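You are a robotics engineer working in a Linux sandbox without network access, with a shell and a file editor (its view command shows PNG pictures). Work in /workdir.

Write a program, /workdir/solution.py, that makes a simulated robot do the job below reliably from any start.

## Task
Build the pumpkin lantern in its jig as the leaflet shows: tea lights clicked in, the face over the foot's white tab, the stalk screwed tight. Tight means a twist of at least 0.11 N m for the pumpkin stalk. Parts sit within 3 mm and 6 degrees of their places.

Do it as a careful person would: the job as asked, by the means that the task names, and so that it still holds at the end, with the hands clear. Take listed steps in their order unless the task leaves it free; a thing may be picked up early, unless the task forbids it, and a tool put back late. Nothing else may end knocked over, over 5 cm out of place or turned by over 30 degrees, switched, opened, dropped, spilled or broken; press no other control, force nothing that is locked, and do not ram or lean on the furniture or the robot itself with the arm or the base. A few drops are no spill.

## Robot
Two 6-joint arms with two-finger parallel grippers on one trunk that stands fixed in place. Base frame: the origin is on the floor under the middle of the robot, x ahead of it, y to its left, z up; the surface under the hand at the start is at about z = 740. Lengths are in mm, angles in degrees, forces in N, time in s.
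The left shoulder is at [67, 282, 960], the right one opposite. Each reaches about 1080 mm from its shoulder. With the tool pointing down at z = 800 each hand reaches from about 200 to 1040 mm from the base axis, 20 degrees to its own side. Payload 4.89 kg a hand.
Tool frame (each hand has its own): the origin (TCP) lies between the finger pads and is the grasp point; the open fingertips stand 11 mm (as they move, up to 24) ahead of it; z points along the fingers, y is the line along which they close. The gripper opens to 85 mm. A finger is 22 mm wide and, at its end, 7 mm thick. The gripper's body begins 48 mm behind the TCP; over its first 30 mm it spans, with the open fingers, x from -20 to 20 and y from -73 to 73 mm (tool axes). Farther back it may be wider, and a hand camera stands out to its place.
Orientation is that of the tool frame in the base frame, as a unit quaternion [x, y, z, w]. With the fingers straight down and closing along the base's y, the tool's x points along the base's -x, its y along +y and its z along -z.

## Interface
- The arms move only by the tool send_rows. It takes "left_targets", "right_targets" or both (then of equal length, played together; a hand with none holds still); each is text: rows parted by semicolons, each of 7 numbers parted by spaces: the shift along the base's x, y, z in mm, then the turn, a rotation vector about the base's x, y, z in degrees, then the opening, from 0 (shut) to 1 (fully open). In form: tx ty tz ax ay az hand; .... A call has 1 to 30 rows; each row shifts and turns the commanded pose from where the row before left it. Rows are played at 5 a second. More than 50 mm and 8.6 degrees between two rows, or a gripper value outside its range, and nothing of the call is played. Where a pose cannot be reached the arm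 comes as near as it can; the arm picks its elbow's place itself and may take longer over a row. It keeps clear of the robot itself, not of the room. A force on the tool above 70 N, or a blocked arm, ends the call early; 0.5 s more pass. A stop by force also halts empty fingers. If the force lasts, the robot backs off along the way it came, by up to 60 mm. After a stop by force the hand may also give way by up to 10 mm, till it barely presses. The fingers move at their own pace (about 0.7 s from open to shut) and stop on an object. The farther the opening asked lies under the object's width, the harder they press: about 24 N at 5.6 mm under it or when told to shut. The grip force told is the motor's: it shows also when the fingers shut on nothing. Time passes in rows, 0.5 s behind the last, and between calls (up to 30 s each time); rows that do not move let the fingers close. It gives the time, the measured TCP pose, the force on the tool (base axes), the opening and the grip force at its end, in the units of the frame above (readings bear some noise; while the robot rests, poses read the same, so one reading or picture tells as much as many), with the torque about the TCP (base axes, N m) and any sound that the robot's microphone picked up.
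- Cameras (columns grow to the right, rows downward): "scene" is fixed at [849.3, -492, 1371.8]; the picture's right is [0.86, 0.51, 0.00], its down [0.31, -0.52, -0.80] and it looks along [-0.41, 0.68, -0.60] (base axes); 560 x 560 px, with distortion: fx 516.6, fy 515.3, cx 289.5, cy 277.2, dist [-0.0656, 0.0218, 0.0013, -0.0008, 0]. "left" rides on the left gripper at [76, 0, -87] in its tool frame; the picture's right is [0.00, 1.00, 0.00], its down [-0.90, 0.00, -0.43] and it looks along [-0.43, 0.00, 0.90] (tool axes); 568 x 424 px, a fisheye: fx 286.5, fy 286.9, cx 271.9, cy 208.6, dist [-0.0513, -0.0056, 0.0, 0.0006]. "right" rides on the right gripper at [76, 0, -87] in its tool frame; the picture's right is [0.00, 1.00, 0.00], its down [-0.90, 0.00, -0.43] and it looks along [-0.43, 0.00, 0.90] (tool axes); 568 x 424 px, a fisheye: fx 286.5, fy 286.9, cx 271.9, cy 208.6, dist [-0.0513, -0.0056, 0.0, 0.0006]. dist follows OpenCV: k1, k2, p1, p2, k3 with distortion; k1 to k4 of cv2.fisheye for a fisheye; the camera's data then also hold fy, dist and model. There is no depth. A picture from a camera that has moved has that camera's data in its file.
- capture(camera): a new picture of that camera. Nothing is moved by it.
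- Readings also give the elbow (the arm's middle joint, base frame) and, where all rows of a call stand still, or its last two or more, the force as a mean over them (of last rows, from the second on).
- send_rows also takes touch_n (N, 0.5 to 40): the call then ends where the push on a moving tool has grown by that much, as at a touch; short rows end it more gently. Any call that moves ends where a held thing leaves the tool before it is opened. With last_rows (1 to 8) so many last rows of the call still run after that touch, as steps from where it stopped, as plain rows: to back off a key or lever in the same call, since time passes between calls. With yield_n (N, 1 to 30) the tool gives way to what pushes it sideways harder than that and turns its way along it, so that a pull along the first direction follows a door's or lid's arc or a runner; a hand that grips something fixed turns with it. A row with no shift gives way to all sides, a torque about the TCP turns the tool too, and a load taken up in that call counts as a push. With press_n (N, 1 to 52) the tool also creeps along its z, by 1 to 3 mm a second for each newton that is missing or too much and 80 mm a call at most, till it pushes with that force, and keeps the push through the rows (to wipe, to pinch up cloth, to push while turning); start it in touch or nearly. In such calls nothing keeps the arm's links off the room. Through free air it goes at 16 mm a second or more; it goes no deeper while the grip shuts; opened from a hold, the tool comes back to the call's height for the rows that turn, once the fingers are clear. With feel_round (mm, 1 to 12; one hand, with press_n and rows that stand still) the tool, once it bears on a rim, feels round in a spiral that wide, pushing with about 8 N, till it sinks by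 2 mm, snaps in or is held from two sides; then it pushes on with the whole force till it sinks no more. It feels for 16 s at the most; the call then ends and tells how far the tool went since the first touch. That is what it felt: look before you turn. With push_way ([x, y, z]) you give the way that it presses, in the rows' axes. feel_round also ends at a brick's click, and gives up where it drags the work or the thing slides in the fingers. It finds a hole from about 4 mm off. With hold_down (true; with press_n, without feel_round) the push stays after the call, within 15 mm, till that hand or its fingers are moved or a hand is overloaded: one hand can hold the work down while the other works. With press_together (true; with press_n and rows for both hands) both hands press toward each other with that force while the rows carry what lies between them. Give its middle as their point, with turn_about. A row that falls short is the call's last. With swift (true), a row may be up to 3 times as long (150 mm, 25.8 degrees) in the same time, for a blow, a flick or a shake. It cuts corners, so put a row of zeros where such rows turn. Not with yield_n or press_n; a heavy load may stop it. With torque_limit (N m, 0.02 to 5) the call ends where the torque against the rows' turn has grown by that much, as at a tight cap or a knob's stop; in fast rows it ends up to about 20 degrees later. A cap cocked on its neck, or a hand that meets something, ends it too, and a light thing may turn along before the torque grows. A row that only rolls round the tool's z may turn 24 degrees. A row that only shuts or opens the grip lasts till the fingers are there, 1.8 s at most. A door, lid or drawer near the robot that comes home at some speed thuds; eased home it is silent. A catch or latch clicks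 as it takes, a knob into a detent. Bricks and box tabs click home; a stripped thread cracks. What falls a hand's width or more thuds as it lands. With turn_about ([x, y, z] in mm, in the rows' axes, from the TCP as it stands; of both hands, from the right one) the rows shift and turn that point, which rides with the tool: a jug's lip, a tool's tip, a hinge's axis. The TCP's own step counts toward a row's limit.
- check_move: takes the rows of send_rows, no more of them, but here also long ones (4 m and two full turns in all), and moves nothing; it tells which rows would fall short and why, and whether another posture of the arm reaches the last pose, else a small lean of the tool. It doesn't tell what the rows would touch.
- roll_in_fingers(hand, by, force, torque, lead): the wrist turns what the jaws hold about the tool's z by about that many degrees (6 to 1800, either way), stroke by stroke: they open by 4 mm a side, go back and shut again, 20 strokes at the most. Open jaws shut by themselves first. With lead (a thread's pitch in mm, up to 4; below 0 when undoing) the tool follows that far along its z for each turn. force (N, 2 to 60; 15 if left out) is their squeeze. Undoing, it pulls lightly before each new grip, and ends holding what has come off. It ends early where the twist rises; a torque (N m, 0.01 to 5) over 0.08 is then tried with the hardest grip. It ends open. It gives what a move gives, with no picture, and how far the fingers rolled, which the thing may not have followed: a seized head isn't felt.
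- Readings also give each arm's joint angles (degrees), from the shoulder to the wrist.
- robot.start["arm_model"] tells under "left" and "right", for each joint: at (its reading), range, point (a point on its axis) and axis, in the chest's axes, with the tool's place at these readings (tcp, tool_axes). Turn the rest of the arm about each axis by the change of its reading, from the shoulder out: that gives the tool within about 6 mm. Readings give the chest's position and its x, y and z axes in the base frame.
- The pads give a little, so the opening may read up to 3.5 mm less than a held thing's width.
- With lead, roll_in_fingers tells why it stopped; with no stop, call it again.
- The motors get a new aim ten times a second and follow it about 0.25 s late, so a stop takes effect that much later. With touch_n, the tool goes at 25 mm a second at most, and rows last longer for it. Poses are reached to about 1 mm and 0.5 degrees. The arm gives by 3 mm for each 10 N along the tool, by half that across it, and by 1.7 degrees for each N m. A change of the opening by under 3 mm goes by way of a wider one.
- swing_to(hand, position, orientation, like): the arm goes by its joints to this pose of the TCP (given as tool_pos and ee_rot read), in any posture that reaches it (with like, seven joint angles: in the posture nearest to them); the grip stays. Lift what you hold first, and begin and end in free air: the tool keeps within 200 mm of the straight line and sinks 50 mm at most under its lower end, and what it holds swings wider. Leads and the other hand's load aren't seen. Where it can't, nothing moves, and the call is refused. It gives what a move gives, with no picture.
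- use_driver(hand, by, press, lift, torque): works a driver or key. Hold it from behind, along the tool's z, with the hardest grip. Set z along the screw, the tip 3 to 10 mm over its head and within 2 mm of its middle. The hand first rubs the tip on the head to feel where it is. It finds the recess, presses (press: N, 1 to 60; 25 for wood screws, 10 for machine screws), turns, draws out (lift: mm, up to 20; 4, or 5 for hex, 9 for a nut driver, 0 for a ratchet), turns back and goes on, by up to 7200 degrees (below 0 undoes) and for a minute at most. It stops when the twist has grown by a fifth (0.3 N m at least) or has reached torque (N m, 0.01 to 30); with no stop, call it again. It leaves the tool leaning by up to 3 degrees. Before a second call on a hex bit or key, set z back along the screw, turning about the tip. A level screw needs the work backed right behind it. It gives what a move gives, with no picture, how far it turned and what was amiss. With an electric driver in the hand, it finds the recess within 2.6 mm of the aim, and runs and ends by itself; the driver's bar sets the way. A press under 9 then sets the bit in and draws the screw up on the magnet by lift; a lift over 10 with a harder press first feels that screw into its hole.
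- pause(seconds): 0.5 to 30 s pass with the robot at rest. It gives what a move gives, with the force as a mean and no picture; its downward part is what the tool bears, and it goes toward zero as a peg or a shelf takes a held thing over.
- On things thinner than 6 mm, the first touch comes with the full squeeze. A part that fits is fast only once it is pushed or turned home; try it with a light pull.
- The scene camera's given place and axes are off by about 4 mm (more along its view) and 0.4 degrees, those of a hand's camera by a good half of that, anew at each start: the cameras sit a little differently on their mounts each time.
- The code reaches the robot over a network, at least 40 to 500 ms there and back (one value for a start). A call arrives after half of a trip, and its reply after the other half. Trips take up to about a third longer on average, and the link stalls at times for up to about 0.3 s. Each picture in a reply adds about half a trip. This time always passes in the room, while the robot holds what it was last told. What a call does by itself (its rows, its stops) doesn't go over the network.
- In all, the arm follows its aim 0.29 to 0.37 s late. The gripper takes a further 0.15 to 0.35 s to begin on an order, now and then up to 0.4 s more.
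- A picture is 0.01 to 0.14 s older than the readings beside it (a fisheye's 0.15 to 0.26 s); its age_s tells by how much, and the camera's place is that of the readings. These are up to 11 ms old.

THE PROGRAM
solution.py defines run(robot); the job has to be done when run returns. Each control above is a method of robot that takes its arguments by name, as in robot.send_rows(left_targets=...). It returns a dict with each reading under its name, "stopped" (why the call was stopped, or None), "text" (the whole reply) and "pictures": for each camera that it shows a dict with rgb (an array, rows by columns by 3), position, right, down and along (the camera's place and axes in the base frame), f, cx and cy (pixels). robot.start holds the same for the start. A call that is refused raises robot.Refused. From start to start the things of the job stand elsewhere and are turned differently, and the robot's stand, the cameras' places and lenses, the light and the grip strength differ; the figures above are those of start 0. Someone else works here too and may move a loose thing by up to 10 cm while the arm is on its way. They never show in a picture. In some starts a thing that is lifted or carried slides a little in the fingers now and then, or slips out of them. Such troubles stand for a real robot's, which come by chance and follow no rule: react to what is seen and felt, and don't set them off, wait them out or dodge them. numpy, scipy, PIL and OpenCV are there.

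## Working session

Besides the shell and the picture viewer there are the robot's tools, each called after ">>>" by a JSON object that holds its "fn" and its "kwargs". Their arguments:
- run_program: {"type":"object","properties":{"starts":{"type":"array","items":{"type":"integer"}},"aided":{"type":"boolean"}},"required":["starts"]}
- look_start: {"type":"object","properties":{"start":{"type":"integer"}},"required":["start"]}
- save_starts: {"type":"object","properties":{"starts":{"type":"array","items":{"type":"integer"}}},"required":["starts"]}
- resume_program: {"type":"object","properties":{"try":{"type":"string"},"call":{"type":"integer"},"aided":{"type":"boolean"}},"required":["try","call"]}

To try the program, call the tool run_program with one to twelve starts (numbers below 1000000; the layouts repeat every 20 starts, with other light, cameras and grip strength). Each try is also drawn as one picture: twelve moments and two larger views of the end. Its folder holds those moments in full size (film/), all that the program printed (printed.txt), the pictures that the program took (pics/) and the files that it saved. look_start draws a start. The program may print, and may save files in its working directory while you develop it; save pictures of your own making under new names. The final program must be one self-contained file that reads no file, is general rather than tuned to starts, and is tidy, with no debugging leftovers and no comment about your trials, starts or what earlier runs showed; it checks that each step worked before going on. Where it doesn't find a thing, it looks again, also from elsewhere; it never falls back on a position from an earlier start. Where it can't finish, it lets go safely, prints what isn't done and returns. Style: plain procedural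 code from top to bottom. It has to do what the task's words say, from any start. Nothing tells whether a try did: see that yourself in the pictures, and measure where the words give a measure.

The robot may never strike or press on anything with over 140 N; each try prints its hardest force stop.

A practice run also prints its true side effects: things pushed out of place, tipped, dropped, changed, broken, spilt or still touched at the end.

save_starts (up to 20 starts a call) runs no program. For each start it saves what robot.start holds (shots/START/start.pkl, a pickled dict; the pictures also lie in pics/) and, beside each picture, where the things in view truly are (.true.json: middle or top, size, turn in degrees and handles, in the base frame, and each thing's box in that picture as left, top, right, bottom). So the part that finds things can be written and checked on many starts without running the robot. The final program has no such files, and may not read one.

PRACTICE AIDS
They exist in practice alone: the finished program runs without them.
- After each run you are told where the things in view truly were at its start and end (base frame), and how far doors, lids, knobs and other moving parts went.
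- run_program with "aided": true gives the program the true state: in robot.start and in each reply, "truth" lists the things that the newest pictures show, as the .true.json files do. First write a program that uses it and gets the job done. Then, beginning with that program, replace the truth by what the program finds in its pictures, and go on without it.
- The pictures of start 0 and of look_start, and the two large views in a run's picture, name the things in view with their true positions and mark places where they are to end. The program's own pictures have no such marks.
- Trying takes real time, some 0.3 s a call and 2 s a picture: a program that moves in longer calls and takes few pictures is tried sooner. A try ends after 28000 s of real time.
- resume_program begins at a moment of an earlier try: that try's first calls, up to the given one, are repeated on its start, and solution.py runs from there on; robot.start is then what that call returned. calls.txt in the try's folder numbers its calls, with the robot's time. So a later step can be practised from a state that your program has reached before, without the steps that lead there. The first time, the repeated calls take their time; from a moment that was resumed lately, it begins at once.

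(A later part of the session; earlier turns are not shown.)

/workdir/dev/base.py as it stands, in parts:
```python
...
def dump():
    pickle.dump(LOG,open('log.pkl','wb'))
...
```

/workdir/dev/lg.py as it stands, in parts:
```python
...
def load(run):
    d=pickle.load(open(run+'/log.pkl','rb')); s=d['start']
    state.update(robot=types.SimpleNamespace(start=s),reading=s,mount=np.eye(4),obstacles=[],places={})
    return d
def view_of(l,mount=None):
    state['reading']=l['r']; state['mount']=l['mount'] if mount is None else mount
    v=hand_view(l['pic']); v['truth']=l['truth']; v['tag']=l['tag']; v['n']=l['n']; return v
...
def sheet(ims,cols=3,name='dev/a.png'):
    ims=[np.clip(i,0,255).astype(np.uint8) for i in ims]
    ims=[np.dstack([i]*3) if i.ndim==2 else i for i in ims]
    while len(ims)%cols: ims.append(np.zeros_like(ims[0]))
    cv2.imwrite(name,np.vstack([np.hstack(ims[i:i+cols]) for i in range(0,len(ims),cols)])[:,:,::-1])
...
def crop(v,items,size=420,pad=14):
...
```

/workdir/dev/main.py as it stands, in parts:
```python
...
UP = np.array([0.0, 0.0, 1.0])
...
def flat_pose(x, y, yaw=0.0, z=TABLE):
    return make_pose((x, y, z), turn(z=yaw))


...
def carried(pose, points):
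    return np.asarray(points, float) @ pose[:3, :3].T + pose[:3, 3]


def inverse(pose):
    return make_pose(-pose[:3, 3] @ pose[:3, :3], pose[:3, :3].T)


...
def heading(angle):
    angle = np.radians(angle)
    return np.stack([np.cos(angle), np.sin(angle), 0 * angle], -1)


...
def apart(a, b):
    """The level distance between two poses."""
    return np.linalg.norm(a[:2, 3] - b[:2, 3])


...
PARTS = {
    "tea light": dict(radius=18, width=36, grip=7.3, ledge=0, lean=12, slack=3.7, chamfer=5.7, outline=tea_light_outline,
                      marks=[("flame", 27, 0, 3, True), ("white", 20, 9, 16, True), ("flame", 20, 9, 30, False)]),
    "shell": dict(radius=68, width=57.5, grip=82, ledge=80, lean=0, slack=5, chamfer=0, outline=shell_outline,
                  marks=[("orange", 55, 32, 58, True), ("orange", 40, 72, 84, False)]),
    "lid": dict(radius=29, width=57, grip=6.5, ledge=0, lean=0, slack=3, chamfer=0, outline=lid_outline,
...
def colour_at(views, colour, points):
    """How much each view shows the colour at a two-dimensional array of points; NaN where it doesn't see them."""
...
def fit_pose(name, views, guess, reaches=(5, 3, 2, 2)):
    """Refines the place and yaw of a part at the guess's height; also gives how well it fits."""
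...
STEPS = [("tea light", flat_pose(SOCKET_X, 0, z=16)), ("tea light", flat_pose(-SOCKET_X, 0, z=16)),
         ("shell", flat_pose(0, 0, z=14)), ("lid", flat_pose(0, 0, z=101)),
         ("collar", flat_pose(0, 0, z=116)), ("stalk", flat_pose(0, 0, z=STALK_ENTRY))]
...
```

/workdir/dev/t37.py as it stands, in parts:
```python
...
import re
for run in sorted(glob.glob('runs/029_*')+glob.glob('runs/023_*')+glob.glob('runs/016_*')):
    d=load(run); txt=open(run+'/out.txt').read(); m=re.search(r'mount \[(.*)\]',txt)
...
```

>>> {"fn": "run_program", "kwargs": {"starts": [210,216,10,8,2,13,19,11], "aided": true}}

```text
start 210: the program ran to its end; ended at 738 s after 314 calls; force stops 0; side effects: none; picture: runs/035_start210/film.png
truly, at the start (base frame, mm): pumpkin shell middle [430.0, -116.0, 786.0], turned 47.0 degrees; pumpkin lid middle [276.0, -147.0, 748.0], turned 133.0 degrees; leaf collar middle [559.0, -506.0, 744.0], turned -11.0 degrees; tea light middle [597.0, -363.0, 759.0], turned 153.0 degrees; tea light middle [327.0, -421.0, 759.0], turned 113.0 degrees; pumpkin stalk middle [262.0, -315.0, 756.0], turned -68.0 degrees; ball of twine middle [584.0, -87.0, 776.0], turned -85.0 degrees; lantern foot middle [467.0, -315.0, 811.0], turned -90.0 degrees; ball of twine middle [665.0, 280.0, 1067.0], turned -130.0 degrees; house side middle [435.0, -740.0, 779.0], turned -90.0 degrees; ghost middle [360.0, -740.0, 778.0], turned -90.0 degrees; door gable middle [510.0, -740.0, 811.0], turned -90.0 degrees; slotted block middle [435.0, -740.0, 748.0], turned -90.0 degrees; leaflet middle [755.0, -317.0, 873.0], turned -87.0 degrees
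truly, at the end (base frame, mm): pumpkin shell middle [479.0, -315.0, 800.0], turned -89.0 degrees; pumpkin lid middle [480.0, -315.0, 848.0], turned -1.0 degrees; leaf collar middle [483.0, -315.0, 860.0], turned -18.0 degrees; tea light middle [480.0, -290.0, 775.0], turned -120.0 degrees; tea light middle [480.0, -340.0, 775.0], turned 104.0 degrees; pumpkin stalk middle [480.0, -315.0, 881.0], turned 101.0 degrees; lantern foot middle [467.0, -315.0, 811.0], turned -89.0 degrees; ball of twine middle [584.0, -87.0, 776.0], turned -85.0 degrees; leaflet middle [755.0, -317.0, 873.0], turned -87.0 degrees
The shell is not where it was; looking around. | The lantern is built.
wall 1151 cpu 26 sim 738 calls 314 pics 54

start 216: the program ran to its end; ended at 590 s after 263 calls; force stops 0; side effects: none; picture: runs/035_start216/film.png
truly, at the start (base frame, mm): pumpkin shell middle [422.0, 172.0, 786.0], turned -154.0 degrees; pumpkin lid middle [434.0, -66.0, 748.0], turned -142.0 degrees; leaf collar middle [861.0, 5.0, 744.0], turned 37.0 degrees; tea light middle [755.0, -196.0, 759.0], turned 38.0 degrees; tea light middle [548.0, -82.0, 759.0], turned -9.0 degrees; pumpkin stalk middle [648.0, -46.0, 756.0], turned -172.0 degrees; ball of twine middle [521.0, 317.0, 776.0], turned -23.0 degrees; ghost middle [813.0, -304.0, 778.0], turned -45.0 degrees; lantern foot middle [588.0, 72.0, 811.0], turned -45.0 degrees; house side middle [866.0, -251.0, 779.0], turned -45.0 degrees; slotted block middle [866.0, -251.0, 748.0], turned -45.0 degrees; door gable middle [919.0, -198.0, 811.0], turned -45.0 degrees; house roof middle [916.0, -477.0, 789.0], turned -45.0 degrees
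truly, at the end (base frame, mm): pumpkin shell middle [422.0, 172.0, 786.0], turned -154.0 degrees; pumpkin lid middle [434.0, -66.0, 748.0], turned -142.0 degrees; leaf collar middle [861.0, 5.0, 744.0], turned 37.0 degrees; tea light middle [756.0, -190.0, 759.0], turned 60.0 degrees; tea light middle [615.0, 64.0, 775.0], turned 20.0 degrees; pumpkin stalk middle [648.0, -46.0, 756.0], turned -172.0 degrees; house side middle [866.0, -251.0, 779.0], turned -45.0 degrees; door gable middle [919.0, -198.0, 811.0], turned -45.0 degrees; ghost middle [813.0, -304.0, 778.0], turned -45.0 degrees; slotted block middle [866.0, -251.0, 748.0], turned -45.0 degrees; house roof middle [916.0, -477.0, 789.0], turned -45.0 degrees; lantern foot middle [589.0, 72.0, 811.0], turned -45.0 degrees; garden base middle [1036.0, -357.0, 748.0], turned -45.0 degrees
The tea light slipped out of the fingers. | The tea light is not where it was; looking around. | Stopped: the tea light could not be put in. Not done: tea light, tea light, shell, lid, collar, stalk.
wall 812 cpu 26 sim 590 calls 263 pics 56

start 10: the program ran to its end; ended at 614 s after 304 calls; force stops 0; side effects: none; picture: runs/035_start10/film.png
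truly, at the start (base frame, mm): pumpkin shell middle [430.0, -116.0, 786.0], turned 47.0 degrees; pumpkin lid middle [276.0, -147.0, 748.0], turned 133.0 degrees; leaf collar middle [559.0, -506.0, 744.0], turned -11.0 degrees; tea light middle [597.0, -363.0, 759.0], turned 153.0 degrees; tea light middle [327.0, -421.0, 759.0], turned 113.0 degrees; pumpkin stalk middle [262.0, -315.0, 756.0], turned -68.0 degrees; ball of twine middle [584.0, -87.0, 776.0], turned -85.0 degrees; door gable middle [510.0, -740.0, 811.0], turned -90.0 degrees; house side middle [435.0, -740.0, 779.0], turned -90.0 degrees; slotted block middle [435.0, -740.0, 748.0], turned -90.0 degrees; ghost middle [360.0, -740.0, 778.0], turned -90.0 degrees; leaflet middle [755.0, -317.0, 873.0], turned -87.0 degrees; lantern foot middle [467.0, -315.0, 811.0], turned -90.0 degrees; garden base middle [480.0, -935.0, 748.0], turned -90.0 degrees; leaflet middle [749.0, -935.0, 873.0], turned -90.0 degrees; house roof middle [310.0, -935.0, 789.0], turned -90.0 degrees
truly, at the end (base frame, mm): 
no flip there is no room to turn the lid over | flipped collar True | The collar is not where it was; looking around. | The collar lies upside down; turning it over. | Stopped the upturned collar could not be set down
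wall 850 cpu 28 sim 614 calls 304 pics 64

start 8: the program ran to its end; ended at 606 s after 318 calls; force stops 0; side effects: none; picture: runs/035_start8/film.png
truly, at the start (base frame, mm): pumpkin shell middle [424.0, -120.0, 786.0], turned -88.0 degrees; pumpkin lid middle [272.0, -155.0, 748.0], turned 67.0 degrees; leaf collar middle [295.0, -286.0, 744.0], turned 77.0 degrees; tea light middle [324.0, -378.0, 759.0], turned 107.0 degrees; tea light middle [470.0, -538.0, 759.0], turned 83.0 degrees; pumpkin stalk middle [547.0, -477.0, 756.0], turned 131.0 degrees; ball of twine middle [626.0, -54.0, 776.0], turned -86.0 degrees; door gable middle [510.0, -690.0, 811.0], turned -90.0 degrees; house side middle [435.0, -690.0, 779.0], turned -90.0 degrees; ghost middle [360.0, -690.0, 778.0], turned -90.0 degrees; slotted block middle [435.0, -690.0, 748.0], turned -90.0 degrees; lantern foot middle [467.0, -265.0, 811.0], turned -90.0 degrees; leaflet middle [729.0, -352.0, 873.0], turned -85.0 degrees; garden base middle [480.0, -885.0, 748.0], turned -90.0 degrees; house roof middle [310.0, -885.0, 789.0], turned -90.0 degrees
truly, at the end (base frame, mm): pumpkin shell middle [480.0, -265.0, 800.0], turned -90.0 degrees; pumpkin lid middle [263.0, -86.0, 747.0], turned 132.0 degrees; leaf collar middle [295.0, -286.0, 744.0], turned 77.0 degrees; tea light middle [480.0, -290.0, 775.0], turned -43.0 degrees; tea light middle [480.0, -240.0, 775.0], turned 151.0 degrees; pumpkin stalk middle [547.0, -477.0, 756.0], turned 131.0 degrees; lantern foot middle [467.0, -265.0, 811.0], turned -90.0 degrees; leaflet middle [729.0, -352.0, 873.0], turned -85.0 degrees; door gable middle [510.0, -690.0, 811.0], turned -90.0 degrees; house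 side middle [435.0, -690.0, 779.0], turned -90.0 degrees; ghost middle [360.0, -690.0, 778.0], turned -90.0 degrees; slotted block middle [435.0, -690.0, 748.0], turned -90.0 degrees
ooking around. | The lid lies upside down; turning it over. | The lid is not where it was; looking around. | The lid lies upside down; turning it over. | The lid is not where it was; looking around. | The lid lies upside down; turning it over. | Stopped there is no room to turn the upturned lid over
wall 832 cpu 38 sim 606 calls 318 pics 74

start 2: the program ran to its end; ended at 821 s after 436 calls; force stops 0; side effects: none; picture: runs/035_start2/film.png
truly, at the start (base frame, mm): pumpkin shell middle [366.0, 43.0, 786.0], turned -72.0 degrees; pumpkin lid middle [567.0, -155.0, 748.0], turned 82.0 degrees; leaf collar middle [690.0, -173.0, 744.0], turned 70.0 degrees; tea light middle [489.0, -114.0, 759.0], turned -129.0 degrees; tea light middle [760.0, -51.0, 759.0], turned 121.0 degrees; pumpkin stalk middle [649.0, -282.0, 756.0], turned 26.0 degrees; ghost middle [813.0, -375.0, 778.0], turned -45.0 degrees; house side middle [866.0, -322.0, 779.0], turned -45.0 degrees; ball of twine middle [515.0, 236.0, 776.0], turned -42.0 degrees; door gable middle [919.0, -269.0, 811.0], turned -45.0 degrees; slotted block middle [866.0, -322.0, 748.0], turned -45.0 degrees; lantern foot middle [588.0, 1.0, 811.0], turned -45.0 degrees; house roof middle [916.0, -548.0, 789.0], turned -45.0 degrees
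truly, at the end (base frame, mm): pumpkin shell middle [597.0, 11.0, 800.0], turned -45.0 degrees; pumpkin lid middle [597.0, 10.0, 848.0], turned 3.0 degrees; leaf collar middle [597.0, 13.0, 860.0], turned 101.0 degrees; tea light middle [615.0, -7.0, 775.0], turned 108.0 degrees; tea light middle [580.0, 28.0, 775.0], turned 88.0 degrees; pumpkin stalk middle [649.0, -282.0, 756.0], turned 26.0 degrees; lantern foot middle [588.0, 1.0, 811.0], turned -45.0 degrees; ball of twine middle [515.0, 236.0, 776.0], turned -42.0 degrees; leaflet middle [840.0, 151.0, 873.0], turned -57.0 degrees
 where it was; looking around. | The lid lies upside down; turning it over. | The lid is not where it was; looking around. | flipped collar True | The collar is not where it was; looking around. | The collar lies upside down; turning it over. | The collar is not where it was; looking around. | built
wall 1112 cpu 38 sim 821 calls 436 pics 91

start 13: the program ran to its end; ended at 807 s after 370 calls; force stops 0; side effects: none; picture: runs/035_start13/film.png
truly, at the start (base frame, mm): pumpkin shell middle [531.0, 235.0, 786.0], turned 59.0 degrees; pumpkin lid middle [599.0, -108.0, 748.0], turned 155.0 degrees; leaf collar middle [696.0, -155.0, 744.0], turned -72.0 degrees; tea light middle [555.0, -3.0, 759.0], turned 46.0 degrees; tea light middle [477.0, 82.0, 759.0], turned 125.0 degrees; pumpkin stalk middle [775.0, -51.0, 756.0], turned -81.0 degrees; ball of twine middle [639.0, 334.0, 776.0], turned -57.0 degrees; ball of twine middle [378.0, 633.0, 1067.0], turned -85.0 degrees; lantern foot middle [659.0, 72.0, 811.0], turned -45.0 degrees
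truly, at the end (base frame, mm): pumpkin shell middle [667.0, 80.0, 800.0], turned -45.0 degrees; pumpkin lid middle [667.0, 81.0, 848.0], turned -130.0 degrees; leaf collar middle [670.0, 78.0, 860.0], turned -43.0 degrees; tea light middle [650.0, 99.0, 775.0], turned 113.0 degrees; tea light middle [685.0, 63.0, 775.0], turned -125.0 degrees; pumpkin stalk middle [775.0, -51.0, 756.0], turned -81.0 degrees; lantern foot middle [659.0, 72.0, 811.0], turned -45.0 degrees; leaflet middle [916.0, 192.0, 873.0], turned -51.0 degrees; ball of twine middle [639.0, 334.0, 776.0], turned -57.0 degrees
The tea light is not where it was; looking around. | flipped lid True | The lid is not where it was; looking around. | The lid lies upside down; turning it over. | The lid is not where it was; looking around. | flipped collar False | built
wall 1040 cpu 37 sim 807 calls 370 pics 79

start 19: the program ran to its end; ended at 881 s after 447 calls; force stops 0; side effects: none; picture: runs/035_start19/film.png
truly, at the start (base frame, mm): pumpkin shell middle [356.0, 211.0, 786.0], turned -86.0 degrees; pumpkin lid middle [341.0, -106.0, 748.0], turned -79.0 degrees; leaf collar middle [543.0, -183.0, 744.0], turned -48.0 degrees; tea light middle [440.0, -113.0, 759.0], turned 176.0 degrees; tea light middle [284.0, -6.0, 759.0], turned 124.0 degrees; pumpkin stalk middle [469.0, -238.0, 756.0], turned -146.0 degrees; ball of twine middle [599.0, 236.0, 776.0], turned -90.0 degrees; leaflet middle [773.0, -36.0, 873.0], turned -91.0 degrees; door gable middle [510.0, -390.0, 811.0], turned -90.0 degrees; lantern foot middle [467.0, 35.0, 811.0], turned -90.0 degrees; house side middle [435.0, -390.0, 779.0], turned -90.0 degrees; slotted block middle [435.0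, -390.0, 748.0], turned -90.0 degrees; ghost middle [360.0, -390.0, 778.0], turned -90.0 degrees; ball of twine middle [665.0, 630.0, 1067.0], turned -130.0 degrees
truly, at the end (base frame, mm): pumpkin shell middle [480.0, 34.0, 800.0], turned -89.0 degrees; pumpkin lid middle [480.0, 34.0, 848.0], turned -137.0 degrees; leaf collar middle [477.0, 33.0, 860.0], turned -163.0 degrees; tea light middle [480.0, 59.0, 775.0], turned -137.0 degrees; tea light middle [480.0, 10.0, 775.0], turned -45.0 degrees; pumpkin stalk middle [469.0, -238.0, 756.0], turned -146.0 degrees; lantern foot middle [467.0, 35.0, 811.0], turned -90.0 degrees; ball of twine middle [599.0, 236.0, 776.0], turned -90.0 degrees; leaflet middle [773.0, -36.0, 873.0], turned -91.0 degrees
 is not where it was; looking around. | The lid slipped out of the fingers. | The lid is not where it was; looking around. | flipped collar True | The collar is not where it was; looking around. | The collar lies upside down; turning it over. | The collar is not where it was; looking around. | built
wall 1207 cpu 40 sim 881 calls 447 pics 95

start 11: the program ran to its end; ended at 777 s after 385 calls; force stops 0; side effects: lantern leaves is still touched; picture: runs/035_start11/film.png
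truly, at the start (base frame, mm): pumpkin shell middle [392.0, 195.0, 786.0], turned 25.0 degrees; pumpkin lid middle [367.0, -106.0, 748.0], turned 144.0 degrees; leaf collar middle [270.0, -52.0, 744.0], turned -88.0 degrees; tea light middle [582.0, 67.0, 759.0], turned -168.0 degrees; tea light middle [290.0, -175.0, 759.0], turned 86.0 degrees; pumpkin stalk middle [396.0, -195.0, 756.0], turned -120.0 degrees; ball of twine middle [542.0, 229.0, 776.0], turned -80.0 degrees; leaflet middle [721.0, -45.0, 873.0], turned -90.0 degrees; lantern foot middle [467.0, 35.0, 811.0], turned -90.0 degrees; door gable middle [510.0, -390.0, 811.0], turned -90.0 degrees; house side middle [435.0, -390.0, 779.0], turned -90.0 degrees; slotted block middle [435.0, -390.0, 748.0], turned -90.0 degrees; leaflet middle [749.0, -585.0, 873.0], turned -90.0 degrees; ghost middle [360.0, -390.0, 778.0], turned -90.0 degrees
truly, at the end (base frame, mm): pumpkin shell middle [478.0, 35.0, 800.0], turned -91.0 degrees; pumpkin lid middle [479.0, 34.0, 848.0], turned 134.0 degrees; leaf collar middle [134.0, -10.0, 144.0], turned -35.0 degrees; tea light middle [480.0, 10.0, 775.0], turned 73.0 degrees; tea light middle [480.0, 59.0, 775.0], turned 109.0 degrees; pumpkin stalk middle [396.0, -195.0, 756.0], turned -120.0 degrees; lantern foot middle [467.0, 35.0, 811.0], turned -90.0 degrees; leaflet middle [721.0, -45.0, 873.0], turned -90.0 degrees; door gable middle [510.0, -390.0, 811.0], turned -90.0 degrees; ball of twine middle [542.0, 229.0, 776.0], turned -80.0 degrees; house side middle [435.0, -390.0, 779.0], turned -90.0 degrees; ghost middle [360.0, -390.0, 778.0], turned -90.0 degrees; slotted block middle [435.0, -390.0, 748.0], turned -90.0 degrees
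nd. | flipped lid False | flipped collar True | The collar is not where it was; looking around. | The collar lies upside down; turning it over. | The upturned collar slipped out of the fingers. | The collar is not where it was; looking around. | Stopped the collar was not found standing on the table
wall 1074 cpu 35 sim 777 calls 385 pics 82
```

```bash
cd /workdir && cut -c1-140 runs/035_start216/out.txt | head -150
```

```text
mount [0.13, 2.82, 1.42, -0.1, 0.05, 0.3, 597.59, 81.24, -45.03, 0.32, -0.03, 0.02] 0.94
   cand tea light [548.5 -82.5] 0 0.66 0.86 1.0
   cand tea light [ 755.6 -195.9] 0 0.56 0.78 1.0
   cand shell [422.1 172.6] 0 1.0 0.7 0.92
   cand lid [434.1 -66.4] 0 1.0 0.95 1.0
   cand collar [752.  396.5] 3 0.98 0.57 0.22
   cand collar [859.3   3. ] -35 0.96 0.94 1.0
   cand stalk [647.9 -45.8] 0 0.99 0.98 1.0
   cand stalk [ 811.3 -315.1] 0 0.85 0.43 0.39
tea light t 49.3
   cand tea light [549.3 -82.4] 0 0.67 0.55 0.8
   grasp tea light cost 0.37 yaw -35 direct True
   hover [548.7  -82.26] 0.69
   gripped [-0.09  0.07 -0.02] 0.81 w 35.5 [-1.440e+00 -3.000e-02  3.025e+01]
   hold 0.0 5.2 0.8 w 35.5
The tea light slipped out of the fingers.
tea light t 99.3
The tea light is not where it was; looking around.
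   cand tea light [ 755.6 -195.9] 0 0.55 0.76 1.0
   grasp tea light cost 1.3 yaw 108 direct True
   hover [ 754.94 -195.35] 0.86
   gripped [ 1.01 -0.04  0.22] 0.84 w 35.9 [-0.7   0.06 29.83]
   hold -0.0 0.5 0.88 w 35.9
tea light t 206.9
   cand tea light [ 755.2 -195.2] 0 0.69 0.64 0.95
   grasp tea light cost 1.79 yaw 108 direct True
   hover [ 755.33 -194.99] 0.86
   gripped [ 0.08 -0.25  0.02] 0.85 w 36.2 [-1.04 -0.17 30.81]
   hold 0.0 2.8 0.9 w 35.6
tea light t 270.8
   cand tea light [ 755.4 -194.7] 0 0.64 0.66 0.95
   grasp tea light cost 1.71 yaw 108 direct True
   hover [ 754.43 -193.75] 0.9
   gripped [-0.1  -0.02 -0.02] 0.87 w 36.1 [-1.05  0.08 30.22]
   hold 0.0 0.4 0.82 w 36.1
tea light t 334.6
   cand tea light [ 755.2 -193.2] 0 0.67 0.66 0.94
   grasp tea light cost 2.01 yaw 108 direct True
   hover [ 755.5  -193.21] 0.79
   gripped [-0.12 -0.19 -0.02] 0.81 w 36.1 [-1.66 -0.13 29.82]
   hold 0.0 -0.4 0.62 w 35.5
tea light t 397.9
   cand tea light [ 755.2 -192. ] 0 0.72 0.67 0.96
   grasp tea light cost 2.02 yaw 108 direct True
   hover [ 755.14 -192.28] 0.81
   gripped [0.01 0.   0.  ] 0.82 w 36.0 [-2.06  0.04 30.85]
   hold 0.0 0.6 0.91 w 36.0
tea light t 462.1
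   cand tea light [ 755.5 -191.3] 0 0.7 0.7 0.96
   grasp tea light cost 1.79 yaw 98 direct True
   hover [ 756.03 -191.24] 0.88
   gripped [-0.25  0.19 -0.05] 0.8 w 35.6 [-1.38  0.33 30.37]
   hold -0.0 2.7 0.82 w 35.6
tea light t 525.0
   cand tea light [ 755.7 -190.9] 0 0.72 0.64 0.96
   grasp tea light cost 2.37 yaw 98 direct True
   hover [ 755.22 -190.6 ] 0.83
   gripped [-0.33 -0.11 -0.07] 0.83 w 35.9 [-2.19 -0.06 29.93]
   hold 0.0 0.7 0.91 w 35.9
Stopped: the tea light could not be put in. Not done: tea light, tea light, shell, lid, collar, stalk.
```

View /workdir/runs/035_start216/film.png

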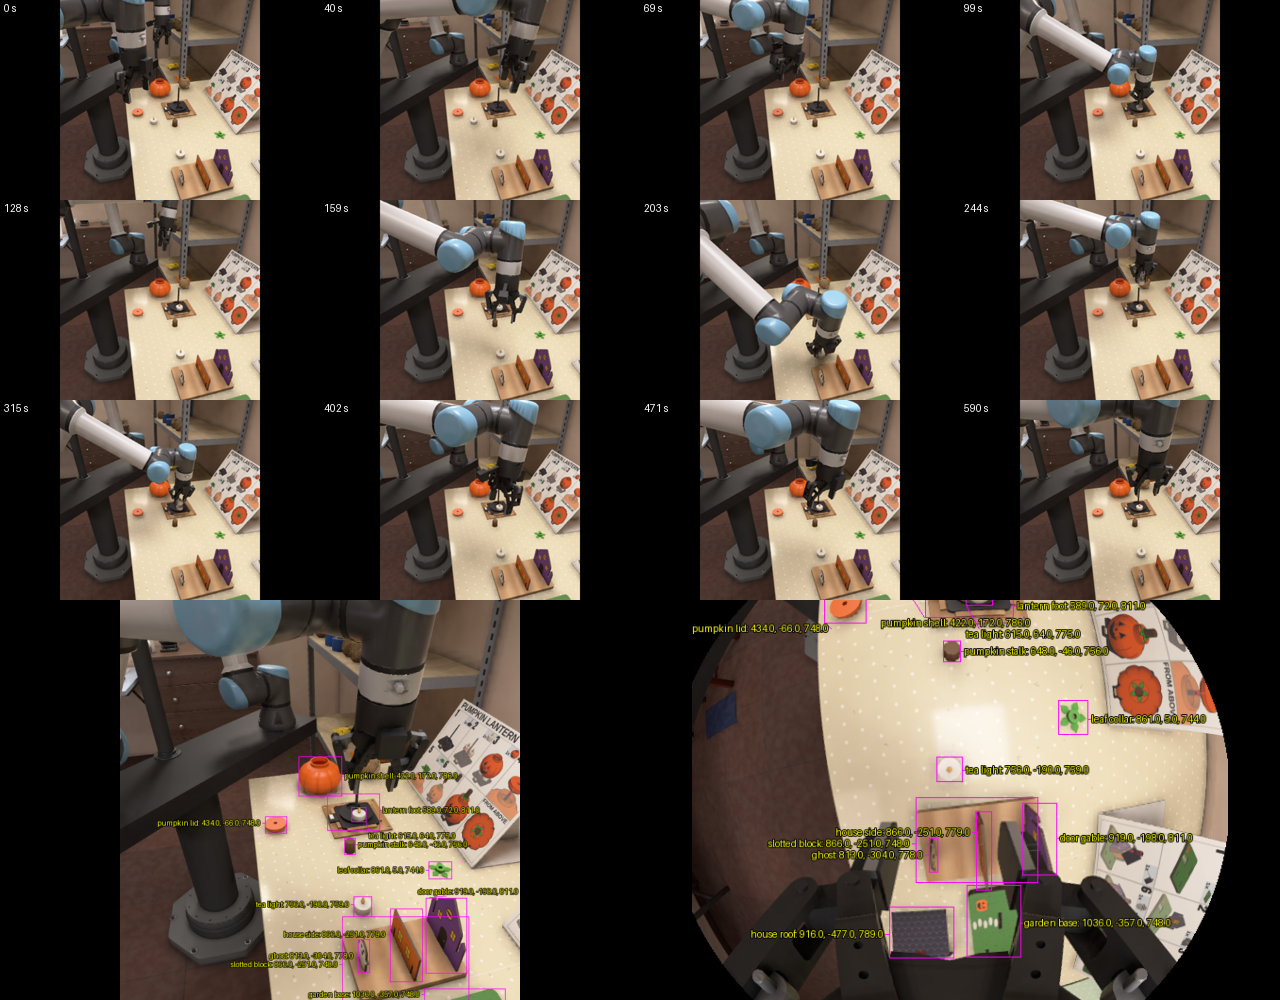

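```bash
cd /workdir && awk 'NR>=40 && NR<=80' runs/035_start216/moves.txt | cut -c1-330 | grep -A1 -E "^(3[3-9]|4[0-9]) "
```

```text
33 send_rows {'right_targets': (2, '-0.695 -0.230 -14.081 -0.080 0.221 -0.040 0.624')} 
    t 81.1 [552.7, -85.1, 806.1] F [-0.3, -0.1, -0.4] T [-0.02, -0.01, -0.04] w 53.2 0.1 q7 52.0  
34 send_rows {'right_targets': (11, '-0.006 0.005 -3.618 0.014 -0.022 -0.005 0.624'), 'touch_n': 4} 
    t 84.0 [552.9, -85.2, 769.8] F [0.3, 0.4, 0.0] T [-0.01, -0.02, 0.01] w 53.2 0.0 q7 52.0  
35 send_rows {'right_targets': (2, '-0.192 0.111 0.013 0.138 -0.220 -0.051 0.624')} 
    t 85.1 [552.8, -85.2, 769.9] F [-1.0, 0.3, 0.6] T [0.02, 0.0, -0.02] w 53.2 0.0 q7 51.9  
36 send_rows {'right_targets': (2, '0.000 0.000 0.000 0.000 0.000 0.000 0.000')} 
    t 87.4 [552.7, -85.1, 769.9] F [0.3, -0.2, -0.6] T [-0.02, 0.02, 0.01] w 35.5 40.1 q7 52.0  
38 send_rows {'right_targets': (13, '0.000 0.000 29.183 0.000 0.000 0.000 0.000')} 
    t 91.0 [618.0, 60.3, 945.8] F [0.5, 0.7, -0.1] T [-0.02, 0.01, 0.02] w 35.5 40.2 q7 70.7  
39 send_rows {'right_targets': (2, '0.606 -0.301 -0.520 0.140 -0.185 0.193 0.000')} 
    t 92.1 [618.9, 60.9, 944.7] F [-0.2, 0.1, -0.2] T [0.01, 0.0, -0.04] w 35.5 39.9 q7 70.6  
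41 send_rows {'right_targets': (2, '0.021 -0.691 -14.805 -0.254 0.358 0.218 0.000')} 
    t 93.6 [618.5, 59.1, 929.9] F [-0.2, 0.4, 0.5] T [0.0, 0.02, -0.02] w 35.5 40.8 q7 70.1  
42 send_rows {'right_targets': (27, '0.011 0.018 -4.877 0.004 -0.006 -0.012 0.000'), 'touch_n': 4} 
    t 99.3 [619.1, 59.8, 815.7] F [-0.2, 0.1, 3.1] T [-0.01, 0.03, 0.01] w 1.9 23.0 q7 70.0 stopped in row 26 (right hand): the held thing left the tool; the commanded pose is now the measured one {'heard': 'snap', 'stopped in row 26 (right hand)': 'the held thing left the tool; the commanded pose is now the measured one'}
43 send_rows {'right_targets': (5, '0.000 0.000 32.325 0.000 0.000 0.000 0.000')} 
    t 101.0 [617.9, 60.1, 944.6] F [0.3, 0.0, -0.2] T [-0.04, 0.0, 0.0] w 0.0 32.5 q7 70.1  
44 send_rows {'right_targets': (17, '-0.420 0.105 0.260 0.000 0.000 0.000 1.000')} 
    t 106.2 [545.5, -100.9, 999.5] F [0.5, 0.3, 0.0] T [-0.01, 0.03, -0.04] w 84.9 0.1 q7 -50.3  
45 send_rows {'right_targets': (1, '0.000 0.000 0.000 0.000 0.000 0.000 1.000')} 
    t 107.1 [545.5, -100.8, 999.5] F [-1.0, -0.4, 1.1] T [0.0, -0.02, 0.02] w 84.9 0.1 q7 -50.3  
47 send_rows {'right_targets': (13, '0.000 0.000 0.000 0.000 0.000 0.000 1.000')} 
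    t 110.7 [530.0, -80.8, 1000.0] F [-0.6, 0.3, 0.2] T [0.0, 0.01, 0.0] w 84.9 0.1 q7 25.4  
48 send_rows {'right_targets': (1, '0.000 0.000 0.000 0.000 0.000 0.000 1.000')} 
    t 111.6 [530.0, -81.0, 999.9] F [0.2, 0.1, -0.2] T [0.01, 0.0, 0.01] w 84.9 0.1 q7 25.3  
```

```bash
cd /workdir
cat > dev/t38.py <<'E'
from lg import *
import re, collections
S=collections.defaultdict(list)
seats={n:s for n,s in STEPS}; seats['stalk']=flat_pose(0,0,z=125)
for run in sorted(glob.glob('runs/029_*')+glob.glob('runs/023_*')+glob.glob('runs/016_*')):
    d=load(run); txt=open(run+'/out.txt').read()
    ev=re.findall(r'foot \[(.*)\] [\d.]+\n   sits ([a-z ]+) \[',txt)
    I=[l for l in d['log'] if 'inspect' in l['tag']]
    if len(I)!=len(ev): continue
    for k,(l,(f,name)) in enumerate(zip(I,ev)):
        v=view_of(l); foot=flat_pose(*map(float,f.split()))
        order=['tea light','shell','lid','collar','stalk']
        seat=STEPS[min(k,1)][1] if name=='tea light' else seats[name]
        p,s=fit_pose(name,[v],foot@seat); S[name,'there'].append(round(s,2))
        if k==0: nxt,seat='tea light',STEPS[1][1]
        elif name=='stalk': continue
        else: nxt=order[order.index(name)+1]; seat=seats[nxt] if nxt!='stalk' else STEPS[5][1]
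        p,s=fit_pose(nxt,[v],foot@seat); S[nxt,'absent'].append(round(s,2) if apart(p,foot@seat)<5 else 0)
for k in sorted(S): print(k,len(S[k]),sorted(map(float,S[k]))[:5] if k[1]=='there' else sorted(map(float,S[k]))[-5:])
E
sh dev/py dev/t38.py; for r in 10 8 11; do echo == $r; sed -n '/flipped/,$p' runs/035_start$r/out.txt | grep -v "cand \|foot\|sits\|lower\|home" | cut -c1-120| tail -22; grep "stopped" runs/035_start$r/moves.txt | cut -c1-160 | tail -5; done
```

```text
('collar', 'absent') 31 [0.18, 0.18, 0.19, 0.2, 0.2]
('collar', 'there') 32 [0.7, 0.71, 0.72, 0.73, 0.73]
('lid', 'absent') 37 [0.61, 0.61, 0.62, 0.63, 0.63]
('lid', 'there') 31 [0.58, 0.63, 0.63, 0.63, 0.63]
('shell', 'absent') 31 [0.35, 0.35, 0.36, 0.37, 0.37]
('shell', 'there') 37 [0.95, 0.96, 0.96, 0.96, 0.98]
('stalk', 'absent') 32 [0.26, 0.31, 0.35, 0.35, 0.37]
('stalk', 'there') 29 [0.78, 0.79, 0.81, 0.81, 0.82]
('tea light', 'absent') 32 [0.52, 0.52, 0.53, 0.53, 0.55]
('tea light', 'there') 63 [0.76, 0.77, 0.78, 0.78, 0.79]
== 10
flipped collar True
collar t 496.8
The collar is not where it was; looking around.
The collar lies upside down; turning it over.
   grasp upturned collar cost 0.0 yaw -155 direct True
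   hover [ 489.91 -581.49] 0.9
   gripped [-4.37  0.57  4.25] 0.55 w 53.1 [ 0.73  0.42 32.5 ]
Stopped the upturned collar could not be set down
    t 399.5 [480.8, -314.6, 866.7] F [-0.4, 0.2, -0.2] T [0.05, 0.03, 0.02] w 57.1 31.9 q7 -1.4 stopped in row 25 (right hand): the force on the tool changed by
    t 401.2 [481.0, -314.5, 866.7] F [-0.1, 0.3, 0.6] T [0.01, 0.01, 0.03] w 57.1 31.8 q7 -1.9 stopped in row 5 (right hand): the force on the tool changed by a
    t 490.3 [508.0, -592.4, 766.9] F [0.3, 0.1, 0.5] T [-0.02, 0.02, 0.03] w 21.8 35.3 q7 -7.5 stopped in row 10 (right hand): the force on the tool changed by 
    t 589.9 [599.0, -583.3, 888.0] F [0.1, 0.1, 0.7] T [0.0, -0.05, -0.02] w 53.1 35.0 q7 -0.5 stopped in row 16 (right hand): the arm was blocked (hand on some
    t 608.1 [477.9, -573.0, 762.6] F [0.3, 0.5, 0.5] T [0.0, 0.0, -0.03] w 52.4 32.5 q7 -3.7 stopped in row 15 (right hand): the force on the tool changed by as
== 8
flipped lid True
lid t 381.5
The lid is not where it was; looking around.
The lid lies upside down; turning it over.
   grasp upturned lid cost 0.0 yaw 110 direct True
   hover [292.01 -69.13] 0.5
   gripped [-0.58 -0.25  0.57] 0.59 w 57.5 [10.09 -0.31 21.74]
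lid t 467.5
The lid is not where it was; looking around.
The lid lies upside down; turning it over.
   grasp upturned lid cost 0.0 yaw 120 direct True
   hover [ 281.69 -141.48] 0.47
   gripped [-0.94  0.11  0.91] 0.57 w 56.6 [10.61  0.26 22.18]
lid t 552.7
The lid is not where it was; looking around.
The lid lies upside down; turning it over.
Stopped there is no room to turn the upturned lid over
    t 262.5 [478.8, -265.0, 855.8] F [0.0, 0.6, 0.5] T [0.0, 0.08, 0.01] w 57.2 30.3 q7 -36.3 stopped in row 4 (right hand): the force on the tool changed by as
    t 283.6 [479.4, -265.0, 855.4] F [1.1, -0.8, -0.2] T [0.02, 0.03, -0.01] w 56.7 31.8 q7 -32.0 stopped in row 5 (right hand): the force on the tool changed b
    t 375.4 [279.3, -60.3, 775.4] F [0.1, 0.1, 1.0] T [0.02, 0.04, -0.02] w 57.9 31.0 q7 19.0 stopped in row 5 (right hand): the force on the tool changed by as
    t 466.0 [286.7, -151.3, 946.4] F [0.1, 0.6, -0.1] T [0.01, 0.02, 0.01] w 0.0 19.2 q7 -9.7 stopped in row 20 (right hand): the held thing left the tool; the 
    t 551.2 [261.5, -63.8, 945.2] F [0.2, 0.0, 0.5] T [0.04, 0.01, 0.0] w 0.0 25.5 q7 36.8 stopped in row 24 (right hand): the held thing left the tool; the com
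== 11
flipped lid False
lid t 439.6
   grasp lid cost 0.85 yaw 46 direct True
   hover [ 367.29 -105.92] 0.98
   gripped [-0.02  0.22  0.  ] 0.98 w 57.3 [-0.41  0.08 26.6 ]
   hold -0.0 -0.3 0.97 w 57.3
   grasp collar cost 0.0 yaw -110 direct True
   hover [269.27 -50.43] 0.57
   gripped [ 2.03 -0.39 -1.95] 0.54 w 21.5 [14.75 -0.42 24.66]
flipped collar True
collar t 613.8
The collar is not where it was; looking around.
The collar lies upside down; turning it over.
   grasp upturned collar cost 2.0 yaw 165 direct True
   hover [260.55   8.51] 0.9
   gripped [-3.85 -0.35  3.74] 0.44 w 53.0 [ 0.88 -0.42 31.91]
The upturned collar slipped out of the fingers.
collar t 719.6
The collar is not where it was; looking around.
Stopped the collar was not found standing on the table
    t 491.6 [478.8, 34.3, 900.0] F [0.3, 0.1, -0.5] T [0.01, 0.0, -0.01] w 57.3 36.4 q7 -0.8 stopped in row 17 (right hand): the force on the tool changed by as
    t 510.5 [479.2, 34.2, 867.8] F [0.2, 0.3, 0.3] T [0.01, 0.0, -0.03] w 57.3 35.7 q7 -0.4 stopped in row 16 (right hand): the force on the tool changed by as 
    t 512.2 [479.2, 34.3, 867.8] F [0.1, 0.2, 1.2] T [-0.02, -0.01, 0.0] w 57.3 35.9 q7 -0.4 stopped in row 5 (right hand): the force on the tool changed by as 
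    t 607.0 [277.6, 46.7, 765.7] F [1.0, 0.5, 0.5] T [-0.01, -0.01, 0.02] w 21.5 35.8 q7 -3.7 stopped in row 12 (right hand): the force on the tool changed by a
    t 713.1 [300.4, -80.2, 893.9] F [0.0, -0.5, 0.5] T [-0.01, 0.0, 0.01] w 0.0 8.8 q7 16.8 stopped in row 12 (right hand): the held thing left the tool; the co
```

```bash
cd /workdir && python3 - <<'E'
import glob,re
for run in sorted(glob.glob('runs/0[1-3]*')):
    try: L=open(run+'/moves.txt').read().split('\n')
    except: continue
    for i,l in enumerate(L):
        if 'held thing left' in l and l.startswith('    t'):
            p=L[i-2]; m=re.search(r"t ([\d.]+) (\[.*?\]).* w ([\d.]+)",p); n=re.search(r"t ([\d.]+) (\[.*?\]).*row (\d+)",l)
            print(run[5:],'w',m.group(3),'from',m.group(1),m.group(2),'to',n.group(1),n.group(2),'row',n.group(3),'of',re.search(r"\((\d+),",L[i-1]).group(1),'touch' if 'touch_n' in L[i-1] else '',re.findall(r"'heard': '([^']*)",l))
E
grep -A1 "arm was blocked" runs/035_start10/moves.txt | cut -c1-420 | head -2
```

```text
013_start9 w 57.7 from 182.8 [427.7, 160.6, 843.6] to 185.6 [489.6, 160.6, 991.3] row 10 of 16  []
014_start19 w 57.9 from 193.1 [355.6, 211.4, 842.8] to 195.5 [365.2, 196.7, 990.4] row 8 of 15  []
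014_start19 w 21.1 from 401.4 [542.3, -180.9, 768.2] to 403.5 [542.3, -179.9, 875.4] row 6 of 16  []
016_start29 w 22.1 from 451.0 [857.3, -1.5, 768.2] to 456.0 [701.1, -32.1, 848.2] row 18 of 18  ['thud']
016_start37 w 57.8 from 332.9 [439.6, 292.3, 842.8] to 336.0 [455.0, 284.6, 990.7] row 8 of 15  []
023_start125 w 35.5 from 177.0 [612.1, 137.6, 929.6] to 178.7 [611.6, 137.0, 914.7] row 5 of 26 touch ['thud']
023_start131 w 21.7 from 389.4 [269.3, -49.7, 767.6] to 393.4 [359.9, -14.2, 945.5] row 16 of 27  ['thud']
024_start139 w 57.6 from 243.4 [355.5, 211.4, 841.5] to 245.6 [364.3, 199.1, 990.7] row 8 of 15  []
024_start29 w 58.1 from 433.4 [538.9, 58.5, 766.9] to 437.1 [624.0, 120.2, 947.0] row 12 of 14  ['thud']
029_start212 w 57.6 from 274.6 [411.3, 103.8, 841.6] to 278.0 [516.5, 49.6, 990.9] row 11 of 14  ['thud']
029_start216 w 21.5 from 378.4 [859.7, 3.8, 768.1] to 381.2 [817.2, 4.2, 940.9] row 10 of 16  []
033_start16 w 48.1 from 181.5 [560.2, -195.5, 763.7] to 184.4 [566.6, -199.0, 945.9] row 10 of 22  ['thud']
034_start10 w 57.1 from 243.6 [430.2, -116.0, 841.3] to 246.6 [436.8, -148.6, 988.4] row 10 of 24  ['thud']
034_start5 w 21.6 from 636.0 [594.5, -114.5, 945.0] to 640.5 [594.6, -114.4, 856.8] row 20 of 30 touch []
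034_start8 w 21.5 from 469.9 [293.5, -280.0, 768.3] to 474.3 [288.6, -212.0, 945.6] row 18 of 22  ['thud']
035_start11 w 52.3 from 709.9 [300.4, -79.2, 944.5] to 713.1 [300.4, -80.2, 893.9] row 12 of 30 touch ['thud']
035_start19 w 58.0 from 517.4 [284.8, 199.2, 765.5] to 520.7 [367.9, 129.1, 944.7] row 12 of 16  ['thud']
035_start216 w 35.5 from 93.6 [618.5, 59.1, 929.9] to 99.3 [619.1, 59.8, 815.7] row 26 of 27 touch ['snap']
035_start8 w 57.5 from 461.2 [294.6, -75.8, 762.6] to 466.0 [286.7, -151.3, 946.4] row 20 of 22  []
035_start8 w 56.6 from 545.6 [284.7, -147.3, 763.3] to 551.2 [261.5, -63.8, 945.2] row 24 of 26  []
    t 589.9 [599.0, -583.3, 888.0] F [0.1, 0.1, 0.7] T [0.0, -0.05, -0.02] w 53.1 35.0 q7 -0.5 stopped in row 16 (right hand): the arm was blocked (hand on something outside); the commanded pose is now the measured one {'the right wrist leant on something, up to 81 N': '', 'hardest press of base, trunk or arm so far': '81 N', 'stops so far': 1, 'stopped in row 16 (right hand)': 'the arm was blocked (hand on something
297 send_rows {'right_targets': (17, '0.000 0.000 28.500 0.000 0.000 0.000 0.000')} 
```

```bash
cd /workdir && cat > dev/t39.py <<'E'
from lg import *
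import re, collections
S=collections.defaultdict(list); ims=[]; C=[]
for run in sorted(glob.glob('runs/029_*')+glob.glob('runs/023_*')+glob.glob('runs/016_*')):
    d=load(run); txt=open(run+'/out.txt').read()
    ev=re.findall(r'foot \[(.*)\] [\d.]+\n   sits ([a-z ]+) \[',txt)
    I=[l for l in d['log'] if 'inspect' in l['tag']]
    if len(I)!=len(ev): continue
    for k,(l,(f,name)) in enumerate(zip(I,ev)):
        C.append((name,k,view_of(l),flat_pose(*map(float,f.split()))))
pickle.dump(C,open('/tmp/insp.pkl','wb'))
for want,part,seat in (('shell','lid',STEPS[3][1]),('lid','lid',STEPS[3][1]),('tea light','tea light',STEPS[1][1])):
    for name,k,v,foot in [c for c in C if c[0]==want and (want!='tea light' or c[1]==0)][:3]:
        p,s=fit_pose(part,[v],foot@seat); ims.append(crop(v,[(PARTS[part]['outline'],p)],size=330,pad=20)); print(want,s,(inverse(foot@seat)@p)[:2,3].round(1))
sheet(ims)
E
sh dev/py dev/t39.py
```

```text
shell 0.5238095238095238 [0.5 1. ]
shell 0.5396825396825397 [0.3 2.7]
shell 0.5238095238095238 [-0.7  2.1]
lid 0.6507936507936508 [-0.3  0.8]
lid 0.6984126984126984 [0.6 1.2]
lid 0.6666666666666666 [0.  1.6]
tea light 0.4095238095238095 [ 1.9 -1.6]
tea light 0.45714285714285713 [ 0.5 -2.5]
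tea light 0.4 [ 1.7 -1.8]
```

View /workdir/dev/a.png

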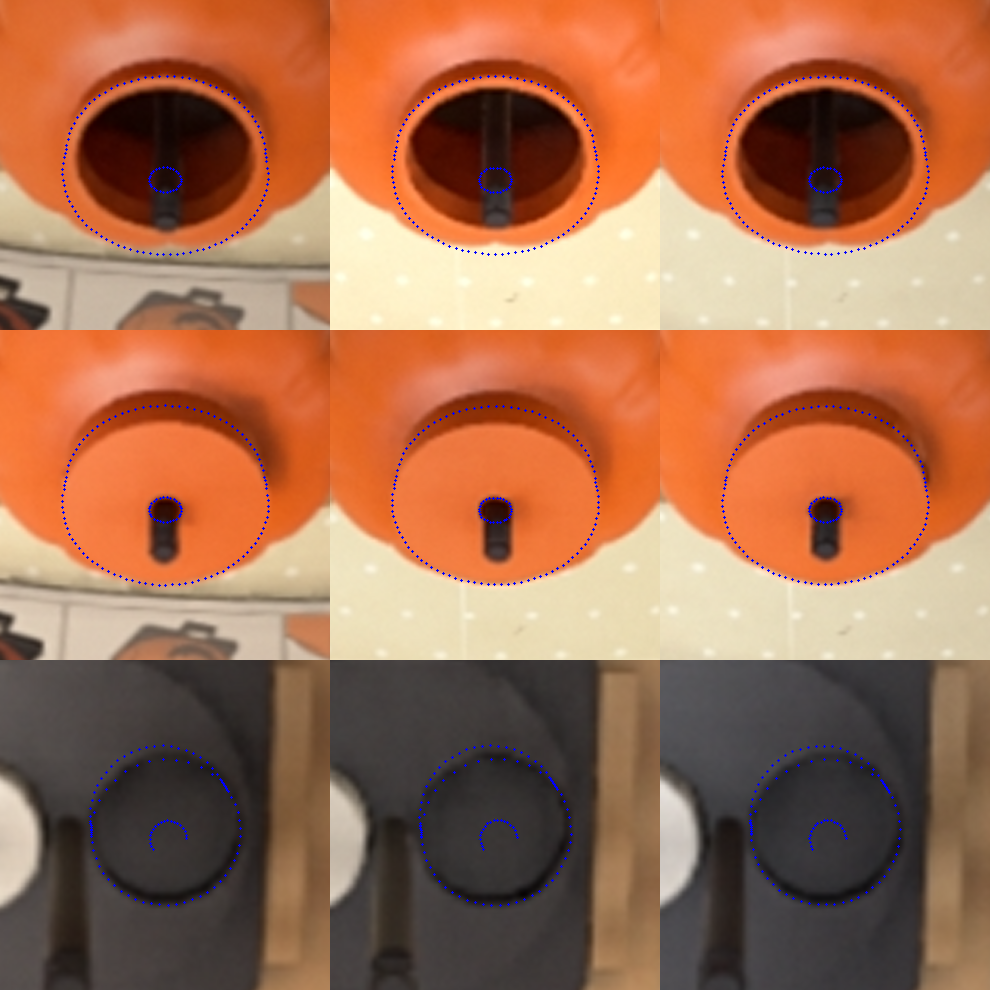

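```bash
cd /workdir && cat > dev/t40.py <<'E'
from lg import *
import collections
C=pickle.load(open('/tmp/insp.pkl','rb')); S=collections.defaultdict(list)
seats={n:s for n,s in STEPS}; seats['stalk']=flat_pose(0,0,z=125); order=['tea light','shell','lid','collar','stalk']
def shows(name,view,pose):
    out=[]
    for colour,z,inner,outer,present in PARTS[name]['marks']:
        if present:
            ring=np.array([r*heading(np.arange(0,360,10.))+z*UP for r in np.linspace(inner,outer,4)])
            out.append(np.nan_to_num(colour_at([view],colour,carried(pose,ring))).mean())
    return out
for name,k,v,foot in C:
    seat=STEPS[min(k,1)][1] if name=='tea light' else seats[name]
    p,s=fit_pose(name,[v],foot@seat); S[name,'there'].append(shows(name,v,p))
    if k==0: nxt,seat='tea light',STEPS[1][1]
    elif name=='stalk': continue
    else: nxt=order[order.index(name)+1]; seat=seats[nxt] if nxt!='stalk' else STEPS[5][1]
    p,s=fit_pose(nxt,[v],foot@seat); S[nxt,'absent'].append(shows(nxt,v,p))
for k in sorted(S): A=np.array(S[k]); print(k,len(A),A.min(0).round(2),np.median(A,0).round(2),A.max(0).round(2))
E
sh dev/py dev/t40.py
```

```text
('collar', 'absent') 31 [0.] [0.] [0.]
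('collar', 'there') 32 [0.7] [0.74] [0.76]
('lid', 'absent') 37 [0.28] [0.32] [0.39]
('lid', 'there') 31 [0.93] [0.94] [0.95]
('shell', 'absent') 31 [0.] [0.] [0.]
('shell', 'there') 37 [0.81] [0.83] [0.87]
('stalk', 'absent') 32 [0.02] [0.07] [0.33]
('stalk', 'there') 29 [0.99] [1.] [1.]
('tea light', 'absent') 32 [0. 0.] [0. 0.] [0. 0.]
('tea light', 'there') 63 [0.81 1.  ] [0.96 1.  ] [0.99 1.  ]
```

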